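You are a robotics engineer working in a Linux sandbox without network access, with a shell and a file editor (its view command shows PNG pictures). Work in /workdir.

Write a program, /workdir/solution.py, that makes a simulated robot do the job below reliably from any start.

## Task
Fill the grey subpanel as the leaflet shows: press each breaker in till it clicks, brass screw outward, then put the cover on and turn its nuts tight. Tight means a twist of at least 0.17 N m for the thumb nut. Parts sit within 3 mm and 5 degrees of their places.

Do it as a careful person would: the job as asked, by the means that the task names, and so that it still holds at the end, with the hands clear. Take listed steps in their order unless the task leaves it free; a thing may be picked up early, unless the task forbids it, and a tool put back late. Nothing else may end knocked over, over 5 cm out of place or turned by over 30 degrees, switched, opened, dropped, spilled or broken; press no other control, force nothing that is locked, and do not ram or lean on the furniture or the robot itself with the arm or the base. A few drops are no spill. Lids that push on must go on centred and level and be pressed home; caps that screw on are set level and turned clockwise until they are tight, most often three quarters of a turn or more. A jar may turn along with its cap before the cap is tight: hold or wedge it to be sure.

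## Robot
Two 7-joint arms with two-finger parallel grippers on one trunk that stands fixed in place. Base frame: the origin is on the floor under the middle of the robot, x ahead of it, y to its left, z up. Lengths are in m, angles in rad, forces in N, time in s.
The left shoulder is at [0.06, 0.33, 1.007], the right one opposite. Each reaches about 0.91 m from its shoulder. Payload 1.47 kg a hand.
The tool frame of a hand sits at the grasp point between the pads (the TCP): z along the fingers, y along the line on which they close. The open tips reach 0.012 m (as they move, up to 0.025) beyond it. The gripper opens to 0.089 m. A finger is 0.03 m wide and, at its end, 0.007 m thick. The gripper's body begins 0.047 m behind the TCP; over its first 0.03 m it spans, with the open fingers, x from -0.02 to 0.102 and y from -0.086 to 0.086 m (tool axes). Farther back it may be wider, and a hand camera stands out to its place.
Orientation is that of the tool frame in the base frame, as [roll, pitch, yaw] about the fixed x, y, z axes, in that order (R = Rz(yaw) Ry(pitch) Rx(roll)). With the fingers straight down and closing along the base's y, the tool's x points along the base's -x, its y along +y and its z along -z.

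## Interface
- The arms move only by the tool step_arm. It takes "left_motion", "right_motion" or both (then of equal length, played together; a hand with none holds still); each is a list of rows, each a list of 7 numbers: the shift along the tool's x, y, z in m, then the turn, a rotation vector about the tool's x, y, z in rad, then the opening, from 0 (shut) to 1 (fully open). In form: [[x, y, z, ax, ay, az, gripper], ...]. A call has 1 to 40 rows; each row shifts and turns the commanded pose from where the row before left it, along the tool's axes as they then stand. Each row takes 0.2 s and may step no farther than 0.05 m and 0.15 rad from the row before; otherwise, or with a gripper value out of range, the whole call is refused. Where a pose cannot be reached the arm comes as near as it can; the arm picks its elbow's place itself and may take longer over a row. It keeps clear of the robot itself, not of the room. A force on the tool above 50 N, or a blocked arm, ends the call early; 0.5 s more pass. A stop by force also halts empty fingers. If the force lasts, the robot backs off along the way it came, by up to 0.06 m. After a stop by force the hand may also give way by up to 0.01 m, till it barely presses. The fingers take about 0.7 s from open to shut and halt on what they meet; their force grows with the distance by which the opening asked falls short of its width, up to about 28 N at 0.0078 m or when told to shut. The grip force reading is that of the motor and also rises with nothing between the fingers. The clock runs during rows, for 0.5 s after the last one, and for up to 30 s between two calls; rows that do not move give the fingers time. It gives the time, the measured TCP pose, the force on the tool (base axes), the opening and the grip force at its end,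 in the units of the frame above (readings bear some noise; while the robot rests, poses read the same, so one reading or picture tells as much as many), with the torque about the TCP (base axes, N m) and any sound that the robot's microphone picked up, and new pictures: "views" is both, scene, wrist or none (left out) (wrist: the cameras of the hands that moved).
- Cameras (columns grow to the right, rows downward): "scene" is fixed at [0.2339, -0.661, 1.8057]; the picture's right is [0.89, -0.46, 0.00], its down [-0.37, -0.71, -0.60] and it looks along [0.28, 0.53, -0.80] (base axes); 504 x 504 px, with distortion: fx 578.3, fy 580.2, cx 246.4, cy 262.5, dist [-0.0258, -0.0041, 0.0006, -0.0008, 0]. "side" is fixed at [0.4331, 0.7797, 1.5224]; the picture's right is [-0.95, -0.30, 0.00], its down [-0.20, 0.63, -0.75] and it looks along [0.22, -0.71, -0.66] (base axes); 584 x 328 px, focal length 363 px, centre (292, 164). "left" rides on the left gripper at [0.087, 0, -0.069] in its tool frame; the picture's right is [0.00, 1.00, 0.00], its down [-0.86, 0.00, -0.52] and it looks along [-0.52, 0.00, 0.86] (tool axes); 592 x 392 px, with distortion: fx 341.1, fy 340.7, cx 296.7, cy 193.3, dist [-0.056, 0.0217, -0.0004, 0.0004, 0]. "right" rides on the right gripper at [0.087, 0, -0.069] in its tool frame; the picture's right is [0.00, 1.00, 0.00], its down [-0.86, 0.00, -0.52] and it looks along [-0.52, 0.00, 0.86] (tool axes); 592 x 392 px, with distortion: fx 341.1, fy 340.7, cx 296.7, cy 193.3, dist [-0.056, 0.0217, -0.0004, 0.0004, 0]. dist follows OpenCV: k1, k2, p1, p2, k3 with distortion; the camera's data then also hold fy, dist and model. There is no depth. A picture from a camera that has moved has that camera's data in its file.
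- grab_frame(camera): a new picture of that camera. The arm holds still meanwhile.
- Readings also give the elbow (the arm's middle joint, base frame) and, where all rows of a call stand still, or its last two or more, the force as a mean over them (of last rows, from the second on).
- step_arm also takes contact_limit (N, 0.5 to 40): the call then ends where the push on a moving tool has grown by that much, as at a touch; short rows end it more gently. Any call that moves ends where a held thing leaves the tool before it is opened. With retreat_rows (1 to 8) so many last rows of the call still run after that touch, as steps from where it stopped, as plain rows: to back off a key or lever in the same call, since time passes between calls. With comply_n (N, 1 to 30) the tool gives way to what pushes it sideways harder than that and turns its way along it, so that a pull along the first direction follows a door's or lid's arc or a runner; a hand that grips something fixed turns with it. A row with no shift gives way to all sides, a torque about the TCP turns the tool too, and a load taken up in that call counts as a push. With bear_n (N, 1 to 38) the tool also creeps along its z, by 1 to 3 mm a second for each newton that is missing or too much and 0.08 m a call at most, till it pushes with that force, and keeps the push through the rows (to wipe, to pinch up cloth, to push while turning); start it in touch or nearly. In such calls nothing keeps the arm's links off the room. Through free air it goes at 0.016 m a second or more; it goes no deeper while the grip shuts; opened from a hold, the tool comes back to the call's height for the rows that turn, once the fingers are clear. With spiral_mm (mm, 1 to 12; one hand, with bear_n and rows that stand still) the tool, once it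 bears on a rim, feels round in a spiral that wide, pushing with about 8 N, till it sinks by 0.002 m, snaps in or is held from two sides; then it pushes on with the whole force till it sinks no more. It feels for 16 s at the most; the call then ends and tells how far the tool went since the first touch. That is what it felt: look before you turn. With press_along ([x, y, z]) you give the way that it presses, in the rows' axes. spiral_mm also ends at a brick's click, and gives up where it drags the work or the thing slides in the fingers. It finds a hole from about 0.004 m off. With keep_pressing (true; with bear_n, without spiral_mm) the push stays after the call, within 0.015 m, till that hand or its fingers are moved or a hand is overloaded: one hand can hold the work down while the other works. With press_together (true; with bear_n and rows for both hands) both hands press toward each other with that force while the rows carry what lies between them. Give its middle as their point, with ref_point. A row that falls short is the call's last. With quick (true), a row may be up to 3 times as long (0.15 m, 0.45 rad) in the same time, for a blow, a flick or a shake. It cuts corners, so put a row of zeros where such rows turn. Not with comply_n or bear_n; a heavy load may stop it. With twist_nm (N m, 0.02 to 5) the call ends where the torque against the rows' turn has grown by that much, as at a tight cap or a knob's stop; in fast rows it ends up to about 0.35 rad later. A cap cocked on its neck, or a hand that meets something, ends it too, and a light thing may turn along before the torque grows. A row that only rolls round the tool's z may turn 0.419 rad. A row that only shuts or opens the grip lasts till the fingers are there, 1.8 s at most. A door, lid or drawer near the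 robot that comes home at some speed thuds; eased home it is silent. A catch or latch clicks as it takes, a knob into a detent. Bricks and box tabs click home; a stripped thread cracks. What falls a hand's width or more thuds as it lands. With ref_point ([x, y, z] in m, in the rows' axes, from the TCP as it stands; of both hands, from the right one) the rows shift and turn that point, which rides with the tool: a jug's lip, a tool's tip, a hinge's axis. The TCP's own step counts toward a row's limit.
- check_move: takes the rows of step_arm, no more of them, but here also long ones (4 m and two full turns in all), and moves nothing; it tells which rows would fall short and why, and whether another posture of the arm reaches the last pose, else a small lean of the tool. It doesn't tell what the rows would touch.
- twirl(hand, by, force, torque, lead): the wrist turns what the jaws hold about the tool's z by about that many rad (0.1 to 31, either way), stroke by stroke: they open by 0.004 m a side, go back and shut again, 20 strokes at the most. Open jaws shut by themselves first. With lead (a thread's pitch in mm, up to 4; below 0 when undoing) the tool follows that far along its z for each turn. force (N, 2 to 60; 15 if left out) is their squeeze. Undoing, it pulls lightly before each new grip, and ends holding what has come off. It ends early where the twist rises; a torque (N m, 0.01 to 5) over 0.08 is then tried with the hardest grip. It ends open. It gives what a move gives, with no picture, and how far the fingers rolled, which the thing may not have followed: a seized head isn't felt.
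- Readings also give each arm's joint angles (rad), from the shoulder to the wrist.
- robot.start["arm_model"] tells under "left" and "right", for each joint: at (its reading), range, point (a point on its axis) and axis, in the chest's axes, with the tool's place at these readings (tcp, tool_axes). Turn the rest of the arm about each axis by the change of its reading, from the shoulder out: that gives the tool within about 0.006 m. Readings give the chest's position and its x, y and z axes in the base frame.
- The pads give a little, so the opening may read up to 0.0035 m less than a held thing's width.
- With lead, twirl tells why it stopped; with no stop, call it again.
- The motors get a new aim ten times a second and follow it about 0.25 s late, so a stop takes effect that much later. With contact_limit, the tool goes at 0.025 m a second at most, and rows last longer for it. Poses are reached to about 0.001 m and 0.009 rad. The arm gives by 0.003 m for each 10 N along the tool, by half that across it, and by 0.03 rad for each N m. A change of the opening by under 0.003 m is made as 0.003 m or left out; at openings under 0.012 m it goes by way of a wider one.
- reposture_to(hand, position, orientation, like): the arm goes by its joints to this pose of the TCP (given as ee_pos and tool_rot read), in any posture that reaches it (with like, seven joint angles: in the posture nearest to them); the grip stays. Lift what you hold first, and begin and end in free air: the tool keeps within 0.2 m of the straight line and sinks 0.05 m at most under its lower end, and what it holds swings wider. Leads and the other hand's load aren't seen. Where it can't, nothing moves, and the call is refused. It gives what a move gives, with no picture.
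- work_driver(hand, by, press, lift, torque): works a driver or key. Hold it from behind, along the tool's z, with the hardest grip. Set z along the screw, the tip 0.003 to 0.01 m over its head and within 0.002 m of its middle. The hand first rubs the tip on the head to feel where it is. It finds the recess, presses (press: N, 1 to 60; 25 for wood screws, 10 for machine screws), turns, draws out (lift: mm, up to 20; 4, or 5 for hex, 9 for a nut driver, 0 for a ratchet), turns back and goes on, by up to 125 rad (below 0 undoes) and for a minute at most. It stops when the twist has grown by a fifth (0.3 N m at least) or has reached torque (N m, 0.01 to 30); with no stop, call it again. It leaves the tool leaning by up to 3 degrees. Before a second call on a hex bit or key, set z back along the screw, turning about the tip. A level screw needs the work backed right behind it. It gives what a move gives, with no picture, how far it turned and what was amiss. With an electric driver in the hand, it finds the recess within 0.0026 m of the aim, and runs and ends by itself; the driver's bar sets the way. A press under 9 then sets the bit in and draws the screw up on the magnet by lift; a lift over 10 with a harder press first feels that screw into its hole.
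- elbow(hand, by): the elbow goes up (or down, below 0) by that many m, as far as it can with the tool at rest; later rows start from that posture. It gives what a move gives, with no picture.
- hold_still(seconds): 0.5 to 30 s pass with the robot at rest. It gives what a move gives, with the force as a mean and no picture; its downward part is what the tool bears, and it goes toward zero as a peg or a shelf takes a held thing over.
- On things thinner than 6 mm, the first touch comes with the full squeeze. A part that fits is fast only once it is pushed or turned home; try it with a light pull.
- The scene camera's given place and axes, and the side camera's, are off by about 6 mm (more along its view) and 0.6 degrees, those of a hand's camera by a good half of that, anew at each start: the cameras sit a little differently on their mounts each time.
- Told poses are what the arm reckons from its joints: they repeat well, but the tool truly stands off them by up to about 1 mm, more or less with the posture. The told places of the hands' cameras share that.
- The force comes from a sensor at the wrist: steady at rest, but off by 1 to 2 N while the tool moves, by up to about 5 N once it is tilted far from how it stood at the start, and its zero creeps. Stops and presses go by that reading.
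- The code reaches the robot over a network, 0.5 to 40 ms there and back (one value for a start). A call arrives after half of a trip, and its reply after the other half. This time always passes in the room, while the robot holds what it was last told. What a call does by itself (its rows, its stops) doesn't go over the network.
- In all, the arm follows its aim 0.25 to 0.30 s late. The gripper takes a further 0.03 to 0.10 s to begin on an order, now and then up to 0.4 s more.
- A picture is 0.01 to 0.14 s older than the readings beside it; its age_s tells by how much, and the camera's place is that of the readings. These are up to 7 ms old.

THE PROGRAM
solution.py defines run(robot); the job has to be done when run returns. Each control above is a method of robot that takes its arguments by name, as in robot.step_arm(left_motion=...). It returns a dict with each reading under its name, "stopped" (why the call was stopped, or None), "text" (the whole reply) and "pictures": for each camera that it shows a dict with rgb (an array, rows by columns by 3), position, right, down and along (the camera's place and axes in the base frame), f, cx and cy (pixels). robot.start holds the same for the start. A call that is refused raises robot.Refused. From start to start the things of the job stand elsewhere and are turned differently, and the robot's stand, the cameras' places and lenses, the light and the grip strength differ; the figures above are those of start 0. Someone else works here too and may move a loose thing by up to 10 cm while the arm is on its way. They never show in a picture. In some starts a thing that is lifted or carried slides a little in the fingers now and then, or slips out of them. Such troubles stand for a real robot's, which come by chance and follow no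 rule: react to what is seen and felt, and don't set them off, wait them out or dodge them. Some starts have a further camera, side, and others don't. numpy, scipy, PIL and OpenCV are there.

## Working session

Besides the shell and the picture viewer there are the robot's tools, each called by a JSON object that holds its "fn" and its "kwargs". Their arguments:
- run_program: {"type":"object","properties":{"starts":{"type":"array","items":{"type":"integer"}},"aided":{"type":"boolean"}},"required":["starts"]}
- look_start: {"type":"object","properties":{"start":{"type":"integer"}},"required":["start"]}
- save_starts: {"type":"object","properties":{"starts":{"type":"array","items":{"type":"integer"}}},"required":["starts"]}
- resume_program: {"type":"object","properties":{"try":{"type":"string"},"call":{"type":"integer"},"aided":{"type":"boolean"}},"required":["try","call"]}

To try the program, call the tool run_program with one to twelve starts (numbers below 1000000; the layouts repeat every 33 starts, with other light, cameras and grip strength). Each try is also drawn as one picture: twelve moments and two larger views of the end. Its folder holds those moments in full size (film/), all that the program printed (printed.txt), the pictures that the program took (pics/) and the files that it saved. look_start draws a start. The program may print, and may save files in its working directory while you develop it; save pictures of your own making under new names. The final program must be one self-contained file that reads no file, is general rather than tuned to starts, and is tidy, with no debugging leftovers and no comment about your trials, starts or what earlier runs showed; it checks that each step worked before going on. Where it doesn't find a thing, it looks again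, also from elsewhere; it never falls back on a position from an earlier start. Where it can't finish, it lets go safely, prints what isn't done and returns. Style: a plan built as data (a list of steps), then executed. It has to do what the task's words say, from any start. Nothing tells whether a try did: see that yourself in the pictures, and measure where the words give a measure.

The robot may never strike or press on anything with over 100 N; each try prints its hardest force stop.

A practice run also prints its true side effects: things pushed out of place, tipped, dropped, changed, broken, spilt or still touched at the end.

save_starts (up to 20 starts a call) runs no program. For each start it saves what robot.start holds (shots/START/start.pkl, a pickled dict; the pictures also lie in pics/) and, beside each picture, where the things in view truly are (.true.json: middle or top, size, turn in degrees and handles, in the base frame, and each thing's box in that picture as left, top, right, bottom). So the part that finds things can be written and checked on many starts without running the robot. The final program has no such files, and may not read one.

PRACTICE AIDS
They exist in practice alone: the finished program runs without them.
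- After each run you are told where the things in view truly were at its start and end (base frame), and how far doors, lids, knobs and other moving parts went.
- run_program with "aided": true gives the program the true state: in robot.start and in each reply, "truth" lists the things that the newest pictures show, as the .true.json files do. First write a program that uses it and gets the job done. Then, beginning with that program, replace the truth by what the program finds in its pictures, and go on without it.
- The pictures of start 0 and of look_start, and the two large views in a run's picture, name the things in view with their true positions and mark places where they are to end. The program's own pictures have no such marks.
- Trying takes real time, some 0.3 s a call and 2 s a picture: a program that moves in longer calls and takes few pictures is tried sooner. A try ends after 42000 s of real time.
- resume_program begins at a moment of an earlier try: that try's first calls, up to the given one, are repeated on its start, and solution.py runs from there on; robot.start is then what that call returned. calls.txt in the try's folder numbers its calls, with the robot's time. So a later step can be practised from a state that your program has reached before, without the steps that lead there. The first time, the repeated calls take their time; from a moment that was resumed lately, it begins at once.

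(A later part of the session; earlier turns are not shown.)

```bash
cd /workdir && cat src/d_arm.py
```

```text
# ---------------------------------------------------------------- the arms

HEADROOM = 0.1
EASY_POSTURE = np.array([19, -17, -29, 124, -9, 72, -5])


class Arm:
    """One arm. The robot takes only relative rows, so aim keeps track of where they have led."""

    def __init__(self, robot, name, scene):
        self.robot, self.name, self.scene = robot, name, scene
        self.side = 1 if name == "left" else -1
        self.shoulder = np.array([0.06, 0.33 * self.side, 1.007])
        self.park = leaning(0, 0)
        self.park[:3, 3] = 0.45, 0.42 * self.side, 1.02
        self.partner, self.parked = None, False
        self.mount, self.middle = np.eye(4), np.eye(4)
        self.load = self.hold = self.load_width = None
        self.sounds = []
        self.read(robot.start)
        self.aim, self.opening = self.pose, self.width

    def read(self, reply):
        self.pose = shift(reply[self.name + "_ee_pos"])
        self.pose[:3, :3] = Rotation.from_euler("xyz", reply[self.name + "_tool_rot"]).as_matrix()
        self.pose = self.pose @ self.middle
        self.force = np.array(reply[self.name + "_wrist_force"])
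        self.moment = np.array(reply[self.name + "_moment"])
        self.width = reply[self.name + "_grip_width"]
        self.joints = np.degrees(reply[self.name + "_joint angles"])
        self.stopped = reply.get("stopped")
        if self.stopped:
            self.aim = self.pose
        if reply.get("heard"):
            self.sounds.append(str(reply["heard"]))
        if self.load:
            self.load.pose = self.pose @ inv(self.hold)
            if self.load_width and (abs(self.width - self.load_width) > 4 * MM or "left the tool" in str(self.stopped)):
                self.load_width = None
                raise Setback(f"the {self.load.kind} slipped from the fingers")

    def twist(self, point):
        """The torque against turning clockwise about the vertical through a point."""
        return (self.moment + np.cross(self.pose[:3, 3] - point, self.force))[2]

    def centre_on_pads(self, views):
        """From now on, reckon poses from the middle between the pads as the camera sees it."""
        trim = shift(0, np.median([off_centre(view) for view in views]), 0)
        self.middle, self.pose, self.aim = self.middle @ trim, self.pose @ trim, self.aim @ trim

    def take(self, thing, hold):
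        self.load, self.hold, self.load_width = thing, hold, self.width
        thing.held = True

    def release(self):
        thing, self.load = self.load, None
        thing.held = False
        return thing

    # Reach

    def slack(self, poses):
        """How much farther the arm could stretch at these tool poses."""
        along = poses[..., :3, 2]
        wrist = poses[..., :3, 3] - 0.247 * along - self.shoulder
        return 0.649 - np.hypot((wrist * along).sum(-1), norm(np.cross(wrist, along), axis=-1) - 0.076)

    def winding(self, poses, near=0):
        """The bearing of the wrist from the shoulder, and the tool's turn about the vertical beyond it."""
        wrist = poses[..., :3, 3] - 0.247 * poses[..., :3, 2] - self.shoulder
        bearing = np.degrees(np.arctan2(wrist[..., 1], wrist[..., 0]))
        turn = np.degrees(np.arctan2(poses[..., 1, 0] + poses[..., 0, 1], poses[..., 0, 0] - poses[..., 1, 1]))
        return bearing, near + (turn - bearing - near + 180) % 360 - 180

    def strain(self, poses):
        """How awkward these tool poses are for the arm; endless where it cannot come to them from above."""
        slack = np.minimum(self.slack(poses), self.slack(up(poses, 0.08)) + 0.004)
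        winding, lean = np.abs(self.winding(poses)[1]), 180 - tilt(poses)
        poor_view = ((poses[..., 2, 0] - 0.4) / 0.3) ** 2
        across = ((0.02 - self.side * (poses[..., 1, 3] - 0.247 * poses[..., 1, 2])).clip(0) / 0.08) ** 2
        cost = ((0.035 - slack).clip(0) / 0.02) ** 3 + (lean / 46) ** 6 + (winding / 150) ** 4 + poor_view + across
        return np.where((slack > 0.004) & (slack < 0.36) & (winding < 160) & (lean < 58), cost, np.inf)

    def within_reach(self, pose, margin):
        outward = (pose[:3, 3] - 0.247 * pose[:3, 2] - self.shoulder) * [1, 1, 0]
        return shift(min(0, self.slack(pose) - margin) * outward / norm(outward)) @ pose

    def aloft(self, pose):
        """The pose, raised if need be until the hand and its load pass over everything on the bench."""
        points = list(hand_points(round(self.width / MM)))
        if self.load:
            points.append(place(inv(self.hold), self.load.shape.corners))
        return up(pose, max(0, self.scene.level + HEADROOM - place(pose, np.vstack(points))[:, 2].min()))

    def path(self, start, goal, step, turn):
        """Poses from start to goal that turn the way the wrist allows and keep an upright load upright."""
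        wound = abs(self.winding(start)[1]) > 162
        sweep = sum(self.winding(goal)) - sum(self.winding(start, self.joints[6] * self.side * wound))
        rest = np.degrees(offset(start, spin(Z, -sweep) @ goal)[3:])
        way = goal[:3, 3] - start[:3, 3]
        count = int(max(1, np.ceil(norm(way) / step), np.ceil((abs(sweep) + norm(rest)) / turn)))
        for part in np.arange(1, count) / count:
            pose = spin(Z, part * sweep) @ spin(rest, part) @ start
            pose[:3, 3] = start[:3, 3] + part * way
            yield self.within_reach(pose, min(0.01, self.slack(start), self.slack(goal)))
        yield goal

    def route(self, start, goal, step=0.03, turn=7.5):
        """Poses that lead straight up from start, and over everything to a pose above the goal."""
        first, last = self.aloft(start), self.aloft(goal)
        return [*self.line(start, first, step), *map(self.aloft, self.path(first, last, step, turn))]

    @staticmethod
    def line(start, goal, step, turn=4):
        way = offset(start, goal)
        count = int(np.ceil(max(norm(way[:3]) / step, np.degrees(norm(way[3:])) / turn) - 1e-6))
        return [nudge(start, way * (k + 1) / count, start[:3, 3]) for k in range(count)]

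    def rows(self, poses):
        told = [pose @ inv(self.middle) for pose in (self.aim, *poses)]
        steps = [offset(np.eye(4), inv(a) @ b) for a, b in itertools.pairwise(told)]
        return [[*map(float, step), float(min(1, self.opening / FULLY_OPEN))] for step in steps]

    def can_visit(self, *goals):
        """Whether the robot itself finds that the arm can come down on these poses in turn."""
        self.get_ready()
        poses = [self.aim]
        for goal in goals:
            poses += [*self.route(poses[-1], goal, step=0.2, turn=30), goal]
        try:
            reply = self.robot.check_move(**{self.name + "_motion": self.rows(poses[1:])})
        except self.robot.Refused:
            return False
        return not reply.get(self.name + " hand would fall short")

    # Motion

    def follow(self, poses, still=0, **options):
        """Play one row for each pose. Gives the reason if the robot stopped early."""
        poses = [*poses, *[[self.aim, *poses][-1]] * still]
        self.stopped, self.parked = None, False
        while poses and not self.stopped:
            rows = self.rows(poses[:40])
            self.aim, poses = poses[:40][-1], poses[40:]
            self.read(self.robot.step_arm(**{self.name + "_motion": rows}, **options))
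        return self.stopped

    def move(self, goal, step=0.02, **options):
        return self.follow(self.line(self.aim, goal, step), **options)

    def touch(self, goal, limit, step=0.005):
        """Go toward the goal until the push on the tool has grown by limit. Tells whether it has."""
        return bool(self.move(goal, step, contact_limit=limit))

    def grip(self, opening):
        self.opening = opening
        self.follow([], still=1)

    def settle(self, goal, within, points=np.zeros((1, 3))):
        """Trim the arm's landing error until these points of the tool are where the goal has them."""
        for attempt in range(7):
            if norm((place(goal, points) - place(self.pose, points)) * [1, 1, 0.3], axis=1).max() < within:
                break
            self.aim = nudge(goal, -offset(self.pose, goal) * (0.55 if attempt else 0.9), goal[:3, 3])
            if self.move(goal, step=0.01):
                return
        self.aim = goal

    def rise(self):
        self.move(self.aloft(self.aim))

    def fly(self, goal):
        if self.follow(self.route(self.aim, goal), still=1):
            raise Setback(f"the {self.name} arm was stopped: {self.stopped}")
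        return close(self.pose, self.aim, 0.008, 4)

    def travel(self, goal, opening=None, exactly=True):
        """Go through free air to the goal, or to the lowest safe height above it."""
        self.get_ready()
        if opening is not None and opening != self.opening:
            self.rise()
            self.opening = opening
        if self.fly(goal):
            return
        goal, self.aim = self.aim, self.pose
        if exactly and not (self.reposture(up(goal, 0.06)) and self.fly(goal)):
            self.aim = self.pose
            raise Setback(f"the {self.name} arm fell short")

    def reposture(self, goal):
        """Go by the joints to a pose, in an easy posture. Tells whether the arm got there."""
        turn = Rotation.from_matrix(goal[:3, :3]).as_euler("xyz").tolist()
        like = np.r_[EASY_POSTURE[:6], self.winding(goal)[1] * self.side]
        try:
            self.read(self.robot.reposture_to(hand=self.name, position=goal[:3, 3].tolist(), orientation=turn,
                                              like=np.radians(like).tolist()))
        except self.robot.Refused:
            return False
        self.aim = self.pose
        return close(self.pose, goal, 0.02, 6)

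    def wound_up(self):
        return (np.abs(self.joints - EASY_POSTURE)[[0, 2, 4]] > (100, 70, 120)).any()

    def stand_by(self):
        """Wait out of the other arm's way, and unwind there if need be."""
        if not self.parked:
            arrived = self.fly(self.park)
            self.aim = self.aim if arrived else self.pose
            if not self.load and (self.wound_up() or not arrived):
                self.reposture(self.park)
        self.parked = True

    def get_ready(self):
        self.partner.stand_by()
        if self.wound_up() and not self.load:
            self.stand_by()

    # Sight

    def look(self):
        """Stand still for a row, so that the picture and the readings belong together."""
        reply = self.robot.step_arm(**{self.name + "_motion": self.rows([self.aim])}, views="wrist")
        self.read(reply)
        return View(reply["pictures"][self.name], self.mount, self.pose, self.width, self.name)

    def look_at(self, point, turn, lean, distance):
        """Look at a point, from a heading that is counted outward from the line from the shoulder."""
        bearing = np.degrees(np.arctan2(*(point - self.shoulder)[1::-1]))
        pose = leaning(bearing + turn * self.side, lean)
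        pose = shift(point - place(pose, CAMERA + distance * GAZE)) @ pose
        self.travel(self.within_reach(pose, 0.02), FULLY_OPEN, exactly=False)
        return self.look()


def leaning(turn, lean):
    """The tool pointing down, its camera side toward the heading turn and the wrist leaning back from that."""
    return spin(Z, turn) @ spin(Y, -lean) @ DOWN


def pinch(point, turn, lean, width):
    """The tool pose that has the low corner of the pads at a point."""
    pose = leaning(turn, lean)
    return shift(np.array(point) - place(pose, [-PAD_HALF, 0, tip(width)])) @ pose
```

```bash
cd /workdir && cat src/e_planner.py
```

```text
# ---------------------------------------------------------------- choosing grasps and places

GRASP = np.dtype([("hold", float, (4, 4)), ("width", float), ("opening", float), ("cost", float)])
MARGIN = 2 * MM
LET_GO = 6 * MM
BENCH_DROP = 0.012
NUT_OPENING = 0.035
PAD = grid(np.arange(-14.25, 15, 1.5), 0, np.arange(-41.25, 0, 1.5)) * MM


def grips(kind):
    """Where a kind may be gripped: points between the pads, closing axes, width, spare opening and penalty."""
    across, lengthwise, upended = [UPRIGHT], [spin(Z, 90)], [spin(X, 90)]
    if kind == "cover":
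        return [([(0, 0, 24)], lengthwise, 12, 20, 0)]
    if kind == "nut":
        return [([(0, 0, 10)], [spin(Z, turn) for turn in range(0, 180, 10)], 22, 14, 0)]
    width = POLES[kind] * PITCH - 0.5
    return [(grid((-5, 0, 5), 0, 57), across, width, 9, 0), (grid((-20, 0, 20), 0, 38), across, width, 9, 1),
            ([(0, 0, 38)], lengthwise, 76, 10, 3), ([(0, 0, 60)], lengthwise, 40, 9, 3),
            ([(-11, 0, 32.1)], upended, NOSE_TOP, 10, 3), (grid((-2, 8, 18), 0, 72), across, width - 12.1, 9, 3)]


@cache
def all_grasps(kind):
    ways = []
    for points, axes, width, spare, penalty in grips(kind):
        for point, axis, turn, lean in itertools.product(points, axes, (0, 180), range(-180, 180, 5)):
            hold = shift(np.array(point) * MM) @ axis @ leaning(turn, lean) @ shift(0, 0, 0.012 - tip(width * MM))
            ways += [(hold, width * MM, (width + spare) * MM, penalty),
                     (hold, width * MM, (width + 0.55 * spare) * MM, penalty + 1)]
    return np.array(ways, GRASP)


def looseness(thing, way):
    """How poorly a grasp holds, by how much of the pads bears and how far that is from the thing's middle."""
    firm, costs = {"nut": 50, "cover": 250}.get(thing.kind, 450), []
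    for side in (-1, 1):
        points = place(way["hold"], PAD + [0, side * (way["width"] / 2 - MM), tip(way["width"])])
        points = points[thing.shape.depth(points) > 0]
        if len(points) < 4:
            return np.inf
        lever = (thing.pose[:3, :3] @ (points.mean(0) - thing.shape.centre))[:2]
        costs.append(np.sqrt(max(1, firm / (2.25 * len(points)))) * (1.5 + norm(lever) / 0.02) - 1.5)
    return max(costs)


def grasps(thing, scene):
    """The ways to take a thing as it lies, each as deep as its surroundings allow.

    Where the closing axis slopes, the hand comes in at that slope, so the clearance is found in a tipped frame.
    """
    ways = all_grasps(thing.kind)
    tools = thing.pose @ ways["hold"]
    from_above = (tools[:, 2, 2] < -0.5) & (np.abs(tools[:, 2, 1]) < 0.6)
    ways, tools = ways[from_above], tools[from_above]
    slopes = np.round(upward(tools) * 12) / 12
    for slope in np.unique(slopes, axis=0):
        which = (slopes == slope).all(1)
        axis = np.cross(slope, Z)
        tipping = nudge(UPRIGHT, np.r_[0, 0, 0, axis * np.arctan(norm(axis)) / max(norm(axis), 1e-9)], thing.centre)
        terrain = scene.terrain(tipping=tipping)
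        for _ in range(3):
            short = MARGIN - terrain.room(tipping @ tools[which], ways["opening"][which])
            tools[which, :3, 3] += upward(tools[which]) * short.clip(min=0)[:, None] / norm(slope)
        ways["cost"][which] += np.where(short < MARGIN / 2, (norm(axis) / 0.35) ** 2, np.inf)
    ways["hold"] = inv(thing.pose) @ tools
    ways = ways[scene.terrain(thing).room(tools, ways["width"]) > 0]
    return priced(ways, ways["cost"] + [looseness(thing, way) for way in ways])


@cache
def free_grasps(kind, attitude):
    """The grasps of a kind that lies alone in one of its attitudes (0 is upright)."""
    scene = Scene(Counter())
    scene.things = [Thing(kind, resting(kind, attitude, (0.7, 0), 0, scene.level))]
    return grasps(scene.things[0], scene)


def resting(kind, attitude, spot, turn, level):
    shape, pose = SHAPES[kind], spin(Z, turn) @ [UPRIGHT, *TOPPLED[kind]][attitude]
    middle = place(pose, shape.centre)
    return shift(spot[0] - middle[0], spot[1] - middle[1], level - place(pose, shape.corners)[:, 2].min()) @ pose


def landing(arm, ways, pose, terrain, drop=0, most=40):
    """The costs of these grasps with their thing at a pose. The fingers may let go up to drop above it."""
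    tools = pose @ ways["hold"]
    costs = ways["cost"] + arm.strain(tools)
    best = np.argsort(costs)[:min(most, np.isfinite(costs).sum())]
    short = (MARGIN / 2 - terrain.room(tools[best], ways["width"][best] + LET_GO)).clip(min=0)
    total = np.full(len(ways), np.inf)
    total[best] = np.where(short <= drop + MARGIN / 2, costs[best] + short / max(drop, MARGIN), np.inf)
    return total


def priced(ways, costs):
    ways = ways[np.isfinite(costs)]
    ways["cost"] = costs[np.isfinite(costs)]
    return ways


@dataclass
class Hop:
    """One carry: which arm takes which thing how, and where to."""
    cost: float
    arm: Arm
    thing: Thing
    grasp: np.void
    goal: np.ndarray
    final: bool


class Planner:
    def __init__(self, scene, arms):
        self.scene, self.arms = scene, arms
        self.chance = np.random.default_rng(0)
        self.doubt = 0
        self.worktop = self.battens = None

    def note_worktop(self):
        """Things may be set down among where they first stood, but not on the cover's battens."""
        self.worktop = Delaunay(np.vstack([place(t.pose, t.shape.corners)[:, :2] for t in self.scene.things]))
        self.battens = Thing("cover", self.scene.loose("cover")[0].pose)

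    def takes(self, thing):
        """For each arm, the ways it can take a thing. Doubt after setbacks makes it try other ways."""
        ways = grasps(thing, self.scene)
        costs = ways["cost"] + self.doubt * self.chance.random(len(ways))
        return {arm: priced(ways, costs + arm.strain(thing.pose @ ways["hold"])) for arm in self.arms}

    def direct(self, thing, takes, seats, drop):
        terrain = self.scene.terrain(thing)
        for (arm, ways), seat in itertools.product(takes.items(), seats):
            costs = landing(arm, ways, seat, terrain, drop, most=400 // len(seats) + 20)
            yield from (Hop(costs[k], arm, thing, ways[k], seat, True) for k in np.argsort(costs)[:3])

    def spots(self, thing, attitude, count):
        """Free places on the bench for a thing, with room for the fingers around it."""
        terrain = Terrain(self.scene.level, [self.battens, *self.scene.others(thing)])
        places = BENCH[terrain.bare(BENCH, 25) & (self.worktop.find_simplex(BENCH) >= 0)]
        found = [self.battens.pose] * (thing.kind == "cover" and norm(thing.centre - self.battens.centre) > 0.005)
        for spot in self.chance.permutation(np.tile(places, (4, 1))):
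            pose = resting(thing.kind, attitude, spot, self.chance.uniform(0, 360), self.scene.level)
            points = place(pose, thing.shape.points[::5])
            if terrain.bare(points, 18).all() and (self.worktop.find_simplex(points[:, :2]) >= 0).all():
                found.append(pose)
            if len(found) == count:
                break
        return found

    def staged(self, thing, takes, seats, drop, away_from=None):
        """Hops to the bench, rated also by how well the thing could go on from there to a seat or to its feet."""
        terrain = self.scene.terrain(thing)
        upright = tilt(thing.pose) < 45
        for attitude in range(1 if upright else 1 + len(TOPPLED[thing.kind])):
            onward, ways = {}, free_grasps(thing.kind, attitude)
            for arm in self.arms:
                if attitude:
                    costs = ways["cost"] + 8 + ((180 - tilt(ways["hold"])) / 30) ** 4
                else:
                    costs = np.min([ways["cost"] + np.inf] + [landing(arm, ways, seat, terrain, drop, 400)
                                                             for seat in seats[::4]], 0)
                onward[arm] = priced(ways, costs)
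            for spot in self.spots(thing, attitude, 150 if attitude else 500):
                if away_from and norm(spot[:3, 3] - away_from.pose[:3, 3]) < 0.13:
                    continue
                later = min(landing(arm, onward[arm], spot, terrain, most=12).min(initial=40) for arm in self.arms)
                later = min(later, 40 if attitude else 20) + norm(spot[:3, 3] - thing.pose[:3, 3])
                for arm, ways in takes.items():
                    if len(ways):
                        costs = landing(arm, ways, spot, terrain, BENCH_DROP, most=12)
                        yield Hop(costs.min() + later + 3, arm, thing, ways[costs.argmin()], spot, False)

    def next_hop(self, things, seats, drop):
        """Straight to a seat if that is easy, else by way of the bench, else a neighbour is set aside first."""
        takes = {thing: self.takes(thing) for thing in things}
        hop = self.first_feasible(h for t in things for h in self.direct(t, takes[t], seats, drop))
        if not hop or hop.cost > 5:
            easiest = sorted(things, key=lambda t: min(ways["cost"].min(initial=99) for ways in takes[t].values()))
            hops = [h for t in easiest[:2] for h in self.staged(t, takes[t], seats, drop)]
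            hop = self.first_feasible(hops + [hop] * bool(hop))
        for other in sorted(self.scene.loose(), key=lambda other: norm(other.centre - things[0].centre)):
            if not hop and other not in things and other.kind != "cover" and norm(other.centre - things[0].centre) < 0.12:
                hop = self.first_feasible(self.staged(other, self.takes(other), [], 0, away_from=things[0]))
        if not hop:
            raise Setback(f"there is no way to take the {things[0].kind}")
        return hop

    @staticmethod
    def first_feasible(hops):
        for hop in sorted((hop for hop in hops if np.isfinite(hop.cost)), key=lambda hop: hop.cost)[:25]:
            if hop.arm.can_visit(hop.thing.pose @ hop.grasp["hold"], hop.goal @ hop.grasp["hold"]):
                return hop
        return None

    def resting_place(self, arm):
        """Where an arm can best set down what it holds."""
        thing, terrain = arm.load, self.scene.terrain(arm.load)
        way = np.array([(arm.hold, arm.width, arm.width, 0)], GRASP)
        options = [(landing(arm, way, spot, terrain, BENCH_DROP)[0] + 5 * bool(attitude), spot)
                   for attitude in range(1 + len(TOPPLED[thing.kind])) for spot in self.spots(thing, attitude, 200)]
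        cost, spot = min(options, key=lambda option: option[0], default=(np.inf, None))
        if np.isinf(cost):
            raise Setback(f"there is nowhere to set the {thing.kind} down")
        return spot

    def pressing(self, thing, arms):
        """The arm, and the pose of its shut fingers in a thing's frame, for pressing on it (beside a toggle)."""
        places, top = ((0,), NUT_TOP) if thing.kind == "nut" else ((-2, -6, -10, -13), NOSE_TOP)
        ways = grid(places, range(0, 360, 10), range(12, 40, 3))
        holds = np.array([pinch((x * MM, 0, top * MM), turn, lean, 0) for x, turn, lean in ways])
        tools = thing.pose @ holds
        base = np.where(self.scene.terrain().room(tools, 0) > -0.3 * MM, np.abs(ways[:, 0]) / 6, np.inf)
        costs = np.array([base + arm.strain(tools) + np.abs(arm.winding(tools)[1]) / 90 for arm in arms])
        costs += np.arange(len(arms))[:, None] + self.doubt * self.chance.random(costs.shape)
        if np.isinf(costs.min()):
            raise Setback(f"the {thing.kind} is out of reach")
        which, way = np.unravel_index(costs.argmin(), costs.shape)
        return arms[which], holds[way]

    def strokes(self, nut, seat):
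        """The arm, its hold on a nut, and the widest clockwise sweep of headings in which it can turn it."""
        terrain, options = self.scene.terrain(nut), []
        for arm, lean in itertools.product(self.arms, range(10, 40, 3)):
            hold = pinch((-0.0025 / np.tan(np.radians(lean)), 0, 0.003), 0, lean, 0.022)
            turns = np.arange(100, -101, -5) + arm.winding(seat @ hold)[0] - np.degrees(offset(UPRIGHT, seat)[5])
            tools = np.array([seat @ spin(Z, turn) @ hold for turn in turns])
            fine = (arm.strain(tools) < 3) & (arm.slack(tools) > 0.015) & (terrain.room(tools, NUT_OPENING) > MM)
            for ok, run in itertools.groupby(zip(fine, turns), key=lambda pair: pair[0]):
                sweep = [turn for _, turn in run]
                options += [(len(sweep) - lean / 4, arm, hold, sweep)] * int(ok and len(sweep) > 6)
        if not options:
            raise Setback("the nut is out of reach")
        return max(options, key=lambda option: option[0])[1:]
```

```bash
cd /workdir && cat src/f_job.py
```

```text
# ---------------------------------------------------------------- the job

ATTEMPTS = 12
SNUG, TIGHT, TIGHT_ENOUGH = 0.12, 0.23, 0.19   # N m
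HARDEST_PRESS = 45   # N
NEAR, FAR = -1, 1

# Views as point (x, y to the arm's side), turn, lean and distance; and as turn and lean about one point.
OVERVIEW = [((0.62, 0.33), 0, 31, 0.36), ((0.76, 0.33), 0, 31, 0.36),
            ((0.70, 0.15), 15, 31, 0.36), ((0.62, 0.08), 5, 31, 0.33)]
ROUND_PANEL = [(-32, 31), (-67, 28), (0, 46), (48, 33), (0, 14)]
ROUND_THING = [(-65, 8), (0, 48), (60, 8)]


@dataclass(frozen=True)
class Fit:
    """How a kind goes onto its seat. Heights are above the seat."""
    gates: tuple     # heights at which it is lined up anew
    within: float    # how exactly
    home: float      # a touch below this height means that it is on
    drop: float      # the fingers may let go this high where they have no room
    push: float      # N
    pace: float      # the length of a row on the way down
    groping: tuple   # how far it is moved aside, along x and y, after a snag


FITS = {kind: Fit((0.054, 0.014), 0.45 * MM, 0.003, 0.027, 4, 0.005, (1.3 * MM, 0.7 * MM)) for kind in POLES}
FITS.update(cover=Fit((0.022,), 0.6 * MM, 0.002, 0, 7, 0.004, (0.9 * MM, 0.9 * MM)),
            nut=Fit((0.016,), 0.4 * MM, 0.014, 0, 2, 0.001, (1.1 * MM, 1.1 * MM)))
GROPING = np.array([(0, 0), (0, 0), (1, 0), (-1, 0), (0, 1), (0, -1), (1, 1), (-1, -1), (1, -1), (-1, 1), (2, 0), (-2, 0)])


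@dataclass(frozen=True, eq=False)
class Step:
    words: str
    action: str
    kind: str = None
    seat: np.ndarray = None   # in the panel's frame


def breaker_step(kind, row, slot):
    """Slots count from the cable gland's end; a two-pole breaker also takes the next one."""
    seat = shift(row * 39.3 * MM, (5 - slot - POLES[kind] / 2) * PITCH * MM, 11.3 * MM) @ spin(Z, 90 - 90 * row)
    return Step(f"press the {kind} breaker into slot {slot} of the {'far' if row == FAR else 'near'} row",
                "fit_breaker", kind, seat)


LEAFLET = [("main", NEAR, 1),
           ("double", FAR, 3), ("double", FAR, 7),
           ("red", FAR, 2), ("red", FAR, 6), ("red", NEAR, 4), ("red", NEAR, 3),
           ("blue", FAR, 1), ("blue", NEAR, 7), ("blue", NEAR, 5), ("blue", NEAR, 8),
           ("white", FAR, 5), ("white", NEAR, 6)]

PLAN = [Step("find the panel", "find_panel"),
        Step("find the parts", "find_parts"),
        *(breaker_step(*entry) for entry in LEAFLET),
        Step("put the cover on", "fit_cover", "cover", shift(0, 0, RIM * MM)),
        *(Step(f"turn nut {k + 1} tight", "fit_nut", "nut", shift((stud + (RIM + COVER_THICK) * Z) * MM))
          for k, stud in enumerate(STUDS))]


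class Job:
    def __init__(self, robot):
        self.scene = Scene(Counter(step.kind for step in PLAN if step.kind))
        self.arms = left, right = [Arm(robot, name, self.scene) for name in ("left", "right")]
        left.partner, right.partner = right, left
        self.planner = Planner(self.scene, self.arms)
        self.views, self.focus, self.attempt = [], None, 0

    def carry_out(self, step):
        """Try a step until it has worked. Tells whether it has."""
        for self.attempt in range(ATTEMPTS):
            self.planner.doubt = 0.7 * max(0, self.attempt - 1)
            try:
                if self.attempt and step.kind:
                    self.recover()
                getattr(self, step.action)(step)
                return True
            except Setback as setback:
                print(f"{step.words}: {setback}")
        return False

    def finish(self):
        """Set down whatever is still held and take the hands clear."""
        for action, arm in itertools.product((self.empty, self.empty, Arm.stand_by), self.arms):
            try:
                action(arm)
            except Setback as setback:
                print(f"clearing up: {setback}")

    def handy(self, point):
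        """The arms, the one that is handier for a point first."""
        return sorted(self.arms, key=lambda arm: norm(arm.shoulder - point) + 0.05 * arm.parked)

    # Looking

    def elsewhere(self, spread):
        """An offset that makes each new attempt look from somewhere else."""
        return self.planner.chance.uniform(-1, 1, np.shape(spread)) * spread * (self.attempt > 1)

    def overview(self, arm):
        return [arm.look_at(np.array([x, y * arm.side, self.scene.level]) + self.elsewhere([0.04, 0.06, 0]),
                            turn + self.elsewhere(30), lean, distance) for (x, y), turn, lean, distance in OVERVIEW]

    def look_round(self, arm, point, angles, distance):
        return [arm.look_at(point, turn + self.elsewhere(15), lean, distance) for turn, lean in angles]

    def find_panel(self, step):
        self.views = []
        for arm in self.arms:
            arm.mount[:] = np.eye(4)
            views = self.overview(arm)
            if arm is self.arms[0]:
                self.scene.find_panel(views)
            self.views += views
            views = views + self.look_round(arm, self.scene.panel.pose[:3, 3], ROUND_PANEL, 0.25)
            self.scene.calibrate(views[2:])
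            arm.centre_on_pads(views)

    def find_parts(self, step):
        if self.attempt:
            self.views = [view for arm in self.arms for view in self.overview(arm)]
        self.scene.discover(self.views, BENCH, thorough=self.attempt > 2)
        if self.scene.missing():
            raise Setback(f"not yet seen: {dict(self.scene.missing())}")
        self.planner.note_worktop()

    def examine(self, point, distance, radius):
        views = self.look_round(self.handy(point)[0], point, ROUND_THING, distance)
        self.scene.review(views)
        self.scene.discover(views, BENCH[norm(BENCH - point[:2], axis=1) < radius], thorough=True)

    def recover(self):
        """Empty the hands and see how things now lie: where the setback was, and if need be everywhere."""
        for arm in self.arms:
            self.empty(arm)
        known = list(self.scene.things)
        if self.focus is not None:
            self.examine(self.focus, 0.26, 0.15)
        if self.scene.missing() or self.attempt % 3 == 0:
            views = [view for arm in sorted(self.arms, key=lambda arm: arm.parked) for view in self.overview(arm)]
            self.scene.review(views)
            self.scene.discover(views, BENCH, thorough=True)
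        for thing in self.scene.loose():
            if thing not in known and thing in self.scene.things and thing.kind != "cover":
                self.scene.forget(thing)
                self.examine(thing.centre, 0.19, 0.025)

    # Carrying

    def seat(self, step):
        return self.scene.panel.pose @ step.seat

    def seated(self, step, distance, degrees):
        """The loose thing of a step's kind that sits on its seat, if any."""
        for thing in self.scene.loose(step.kind):
            miss = offset(thing.pose, self.seat(step), thing.shape.centre)
            if thing.shape.round:
                miss[2:] = max(0, -miss[2] - (STUD_TOP - RIM - COVER_THICK) * MM), np.radians(tilt(thing.pose)), 0, 0
            if norm(miss[:3]) < distance and norm(miss[3:]) < np.radians(degrees):
                return thing
        return None

    def pick(self, hop):
        arm, thing, hold = hop.arm, hop.thing, hop.grasp["hold"].copy()
        self.focus = thing.centre
        planned = {other: other.pose for other in self.scene.loose() if norm(other.centre - thing.centre) < 0.1}
        goal = thing.pose @ hold
        height = (arm.aloft(goal) - goal)[2, 3]
        arm.travel(drawn_back(goal, height), hop.grasp["opening"])
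        if height > 0.07 and arm.touch(drawn_back(goal, 0.06), 6):
            raise Setback("the hand met something")
        view = arm.look()
        if evidence(thing, [view], self.scene.others(thing))[2] > 0.1 and not self.scene.follow(thing, [view]):
            self.scene.forget(thing)
        self.scene.review([view])
        if any(other not in self.scene.things or norm(place(pose, other.shape.centre) - other.centre) > 0.005
               or (not other.shape.round and not close(pose, other.pose, 0.01, 5)) for other, pose in planned.items()):
            raise Setback("things do not lie as they did")
        if thing.shape.round:
            thing.pose = shift(thing.centre - place(planned[thing], thing.shape.centre)) @ planned[thing]
        goal = thing.pose @ hold
        arm.settle(drawn_back(goal, (arm.pose - goal)[2, 3]), 0.8 * MM)
        if arm.touch(goal, 4):
            if (arm.pose - goal)[2, 3] > 0.003:
                raise Setback("the fingers met something")
            arm.move(drawn_back(arm.pose, 1.5 * MM))
        else:
            arm.settle(goal, 0.6 * MM)
        arm.grip(0)
        if not -0.004 < arm.width - hop.grasp["width"] < 0.002:
            self.scene.forget(thing)
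            raise Setback(f"the fingers did not close on the {thing.kind}")
        error = offset(UPRIGHT, inv(goal) @ arm.pose) * [1, 0, 1, 0, 1, 0]
        arm.take(thing, hold @ nudge(UPRIGHT, error, np.zeros(3)))
        if arm.move(up(arm.aim, 0.03), step=0.008):
            raise Setback(f"the {thing.kind} did not come up")

    def inspect(self, arm):
        """Take a picture and see in it how the load now sits between the fingers."""
        view = arm.look()
        self.scene.follow_held(arm.load, view)
        arm.hold = inv(arm.load.pose) @ arm.pose
        return view

    def let_go(self, arm):
        thing = arm.release()
        arm.grip(arm.width + LET_GO)
        arm.move(drawn_back(arm.aim, (arm.aloft(arm.aim) - arm.aim)[2, 3]))
        return thing

    def set_down(self, arm, goal):
        self.focus = place(goal, arm.load.shape.centre)
        arm.travel(goal @ arm.hold)
        self.scene.review([self.inspect(arm)])
        arm.settle(arm.aloft(goal @ arm.hold), MM)
        if arm.touch(up(goal @ arm.hold, -0.006), 3 + 4 * (arm.load.kind == "cover")):
            if (arm.load.pose - goal)[2, 3] > 0.03:
                raise Setback(f"something is in the way of the {arm.load.kind}")
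        thing = self.let_go(arm)
        thing.pose = goal
        view = arm.look()
        if not self.scene.follow(thing, [view]) or evidence(thing, [view], self.scene.others(thing))[0] < SURE - 0.05:
            self.scene.forget(thing)
            raise Setback(f"the {thing.kind} did not stay where it was put")

    def empty(self, arm):
        """Set down what a hand holds, or note where it was lost; or free what the fingers have only shut on."""
        if arm.load:
            arm.load_width = None
            arm.grip(0)
            arm.load_width = arm.width
        if arm.load and arm.width > 0.003:
            self.set_down(arm, self.planner.resting_place(arm))
        elif arm.load:
            thing = arm.release()
            self.focus = np.r_[thing.centre[:2], self.scene.level + 0.03]
            self.scene.forget(thing)
        elif arm.opening == 0 and arm.width > 0.003:
            arm.grip(arm.width + LET_GO)

    def fetch(self, step):
        """Get a thing for a step into a hand that can take it to its seat. Gives the arm and that seat."""
        for _ in range(8):
            strays = [thing for thing in self.scene.loose() if self.scene.on_panel(thing)]
            things = strays[:1] or self.scene.loose(step.kind)
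            if not things:
                raise Setback(f"no {step.kind} is to be seen")
            turns = range(0, 360, 15) if things[0].shape.round else [0]
            seats = [self.seat(step) @ spin(Z, turn) for turn in turns if things[0].kind == step.kind]
            hop = self.planner.next_hop(things, seats, FITS[step.kind].drop)
            seat = inv(self.scene.panel.pose) @ hop.goal
            self.pick(hop)
            if hop.final:
                return hop.arm, seat
            self.set_down(hop.arm, hop.goal)
        raise Setback(f"the {step.kind} will not come to hand")

    def caught(self, arm):
        """Whether the load resists a small push to either side, as a nut does once it is over its stud."""
        start, pushes = arm.aim, []
        for side in (-1, 1):
            arm.follow([start @ shift(0, side * 0.003, 0)], still=2)
            pushes.append(arm.force @ start[:3, 1])
        arm.follow([start], still=1)
        return pushes[0] - pushes[1] > 3

    def lower(self, arm, seat):
        """Bring the load down onto a seat of the panel, lining it up at each gate and after each snag."""
        thing, fit, snags = arm.load, FITS[arm.load.kind], 0
        self.focus = place(self.scene.panel.pose @ seat, thing.shape.centre)
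        arm.travel(self.scene.panel.pose @ seat @ arm.hold)
        for _ in range(2 * len(GROPING)):
            self.scene.sight_panel(self.inspect(arm))
            goal = self.scene.panel.pose @ shift(*GROPING[snags] * fit.groping, 0) @ seat
            if thing.shape.round:
                goal = goal @ spin(Z, np.degrees(offset(goal, thing.pose)[5]))
            goal = goal @ arm.hold
            height = (arm.pose - goal)[2, 3]
            floor = MARGIN - self.scene.terrain(thing).room(goal[None], arm.width + LET_GO)[0]
            if floor > max(fit.drop + 0.006, fit.home):
                raise Setback(f"the fingers have no room to put the {thing.kind} down")
            arm.settle(up(goal, height), fit.within, place(inv(arm.hold), thing.shape.corners))
            lowest = floor if floor > fit.home else -0.006
            if height < lowest + 0.003:
                return
            gate = max((gate for gate in fit.gates if floor + 0.004 < gate < height - 0.004), default=lowest)
            touched = arm.touch(up(goal, gate), fit.push, fit.pace)
            if thing.shape.round:
                if touched and self.caught(arm):
                    return
            elif (arm.pose - goal)[2, 3] < max(fit.home, floor + (0.002 if touched else -0.004)):
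                return
            if touched or gate < 0:
                snags += 1
                if snags == len(GROPING):
                    break
                arm.move(up(arm.pose, max(0.005, fit.home - (arm.pose - goal)[2, 3])))
        raise Setback(f"the {thing.kind} does not go down onto its seat")

    def bring(self, step, distance, degrees):
        """See to it that a thing sits on a step's seat, and give that thing."""
        if not self.seated(step, distance, degrees):
            arm, seat = self.fetch(step)
            self.lower(arm, seat)
            thing = self.let_go(arm)
            thing.pose = up(self.seat(step), 0.0065 * thing.shape.round)
            view = arm.look()
            self.scene.sight_panel(view)
            there = self.scene.follow(thing, [view], FLAT if thing.shape.round else FREE)
            if not there or not self.seated(step, distance, degrees):
                self.scene.forget(thing)
                raise Setback(f"the {thing.kind} does not sit on its seat")
        return self.seated(step, distance, degrees)

    def feel_for(self, step, thing):
        """Touch a seated thing's top with shut fingers. Gives the arm, and by how much the top is too high."""
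        thing.pose = self.seat(step)
        arm, hold = self.planner.pressing(thing, self.handy(thing.centre))
        arm.travel(self.seat(step) @ hold, 0)
        self.scene.sight_panel(arm.look())
        goal = self.seat(step) @ hold
        arm.move(up(goal, 0.014))
        arm.settle(up(goal, 0.014), 0.7 * MM)
        arm.touch(up(goal, -0.008), 3)
        return arm, (arm.pose - goal)[2, 3]

    # The steps

    def fit_breaker(self, step):
        thing = self.bring(step, 0.003, 3.5)
        arm, proud = self.feel_for(step, thing)
        if abs(proud) > 0.004:
            self.scene.forget(thing)
            raise Setback("the fingers did not find the breaker where it should be")
        if not self.press(arm):
            self.scene.forget(thing)
            raise Setback("the breaker did not click")
        thing.pose, thing.fitted = up(self.seat(step), -1.1 * MM), True

    def press(self, arm):
        """Push down by steps, giving way to the side. Tells whether there was a snap."""
        start, rest, arm.sounds = arm.aim, arm.force, []
        outward = (start[:3, 3] - arm.shoulder) * [1, 1, 0]
        for deeper in [0.005] * 7 + [0.003]:
            push = arm.force - rest
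            if "snap" in " ".join(arm.sounds) or push[2] > HARDEST_PRESS - 5:
                break
            if arm.follow([shift(push * [0.0002, 0.0002, 0] - deeper * (Z + 0.2 * outward / norm(outward))) @ arm.aim]):
                break
        arm.move(up(start, 0.01), step=0.01)
        return "snap" in " ".join(arm.sounds)

    def fit_cover(self, step):
        cover = self.bring(step, 0.002, 1)
        cover.pose, cover.fitted = self.seat(step), True

    def fit_nut(self, step):
        middle = place(self.scene.panel.pose, RIM * MM * Z)
        self.scene.sight_cover(self.handy(middle)[0].look_at(middle, 0, GAZE_LEAN, 0.26))
        nut = self.bring(step, 0.003, 15)
        self.screw_down(step, nut)
        if abs(self.feel_for(step, nut)[1]) > 0.003:
            self.scene.forget(nut)
            raise Setback("the nut is not down on the cover")
        nut.pose, nut.fitted = self.seat(step), True

    def screw_down(self, step, nut):
        """Turn a nut clockwise, stroke by stroke: briskly until it is snug, then by feel until it is tight."""
        arm, hold, sweep = self.planner.strokes(nut, self.seat(step))
        arm.travel(self.seat(step) @ spin(Z, sweep[len(sweep) // 2]) @ hold, NUT_OPENING)
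        self.scene.sight_panel(arm.look())
        seat = up(self.seat(step), MM)

        def arc(first, last, degrees, sink=0):
            parts = np.linspace(0, 1, int(abs(last - first) / degrees) + 2)
            return [up(seat, -sink * part) @ spin(Z, first + part * (last - first)) @ hold for part in parts]

        start = seat @ spin(Z, sweep[0]) @ hold
        arm.travel(start)
        if arm.touch(start, 5):
            raise Setback("the fingers met something")
        snug = False
        for _ in range(int(10 * 360 / (sweep[0] - sweep[-1]))):
            arm.settle(start, 0.8 * MM)
            rest = arm.twist(seat[:3, 3])
            arm.grip(0)
            if abs(arm.width - 0.021) > 0.003:
                self.scene.forget(nut)
                raise Setback("the nut is not between the fingers")
            twists = [0]
            for pose in arc(sweep[0], sweep[-1], 4)[1:16] if snug else ():
                if max(twists) < TIGHT and not arm.follow([pose], still=1):
                    twists.append(arm.twist(seat[:3, 3]) - rest)
            snug = max(twists) > SNUG if snug else arm.follow(arc(sweep[0], sweep[-1], 8.4, 0.0015)[1:], twist_nm=SNUG)
            arm.grip(NUT_OPENING)
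            if max(twists) > TIGHT_ENOUGH:
                return
            reached = min(sweep, key=lambda turn: norm(offset(arm.pose, seat @ spin(Z, turn) @ hold)[3:]))
            arm.follow(arc(reached, sweep[0], 22), still=1, quick=True)
        self.scene.forget(nut)
        raise Setback("the nut does not come tight")


def run(robot):
    job = Job(robot)
    undone = list(itertools.dropwhile(job.carry_out, PLAN))
    job.finish()
    print("Not done: " + "; ".join(step.words for step in undone) if undone else "The subpanel is filled and closed.")
```

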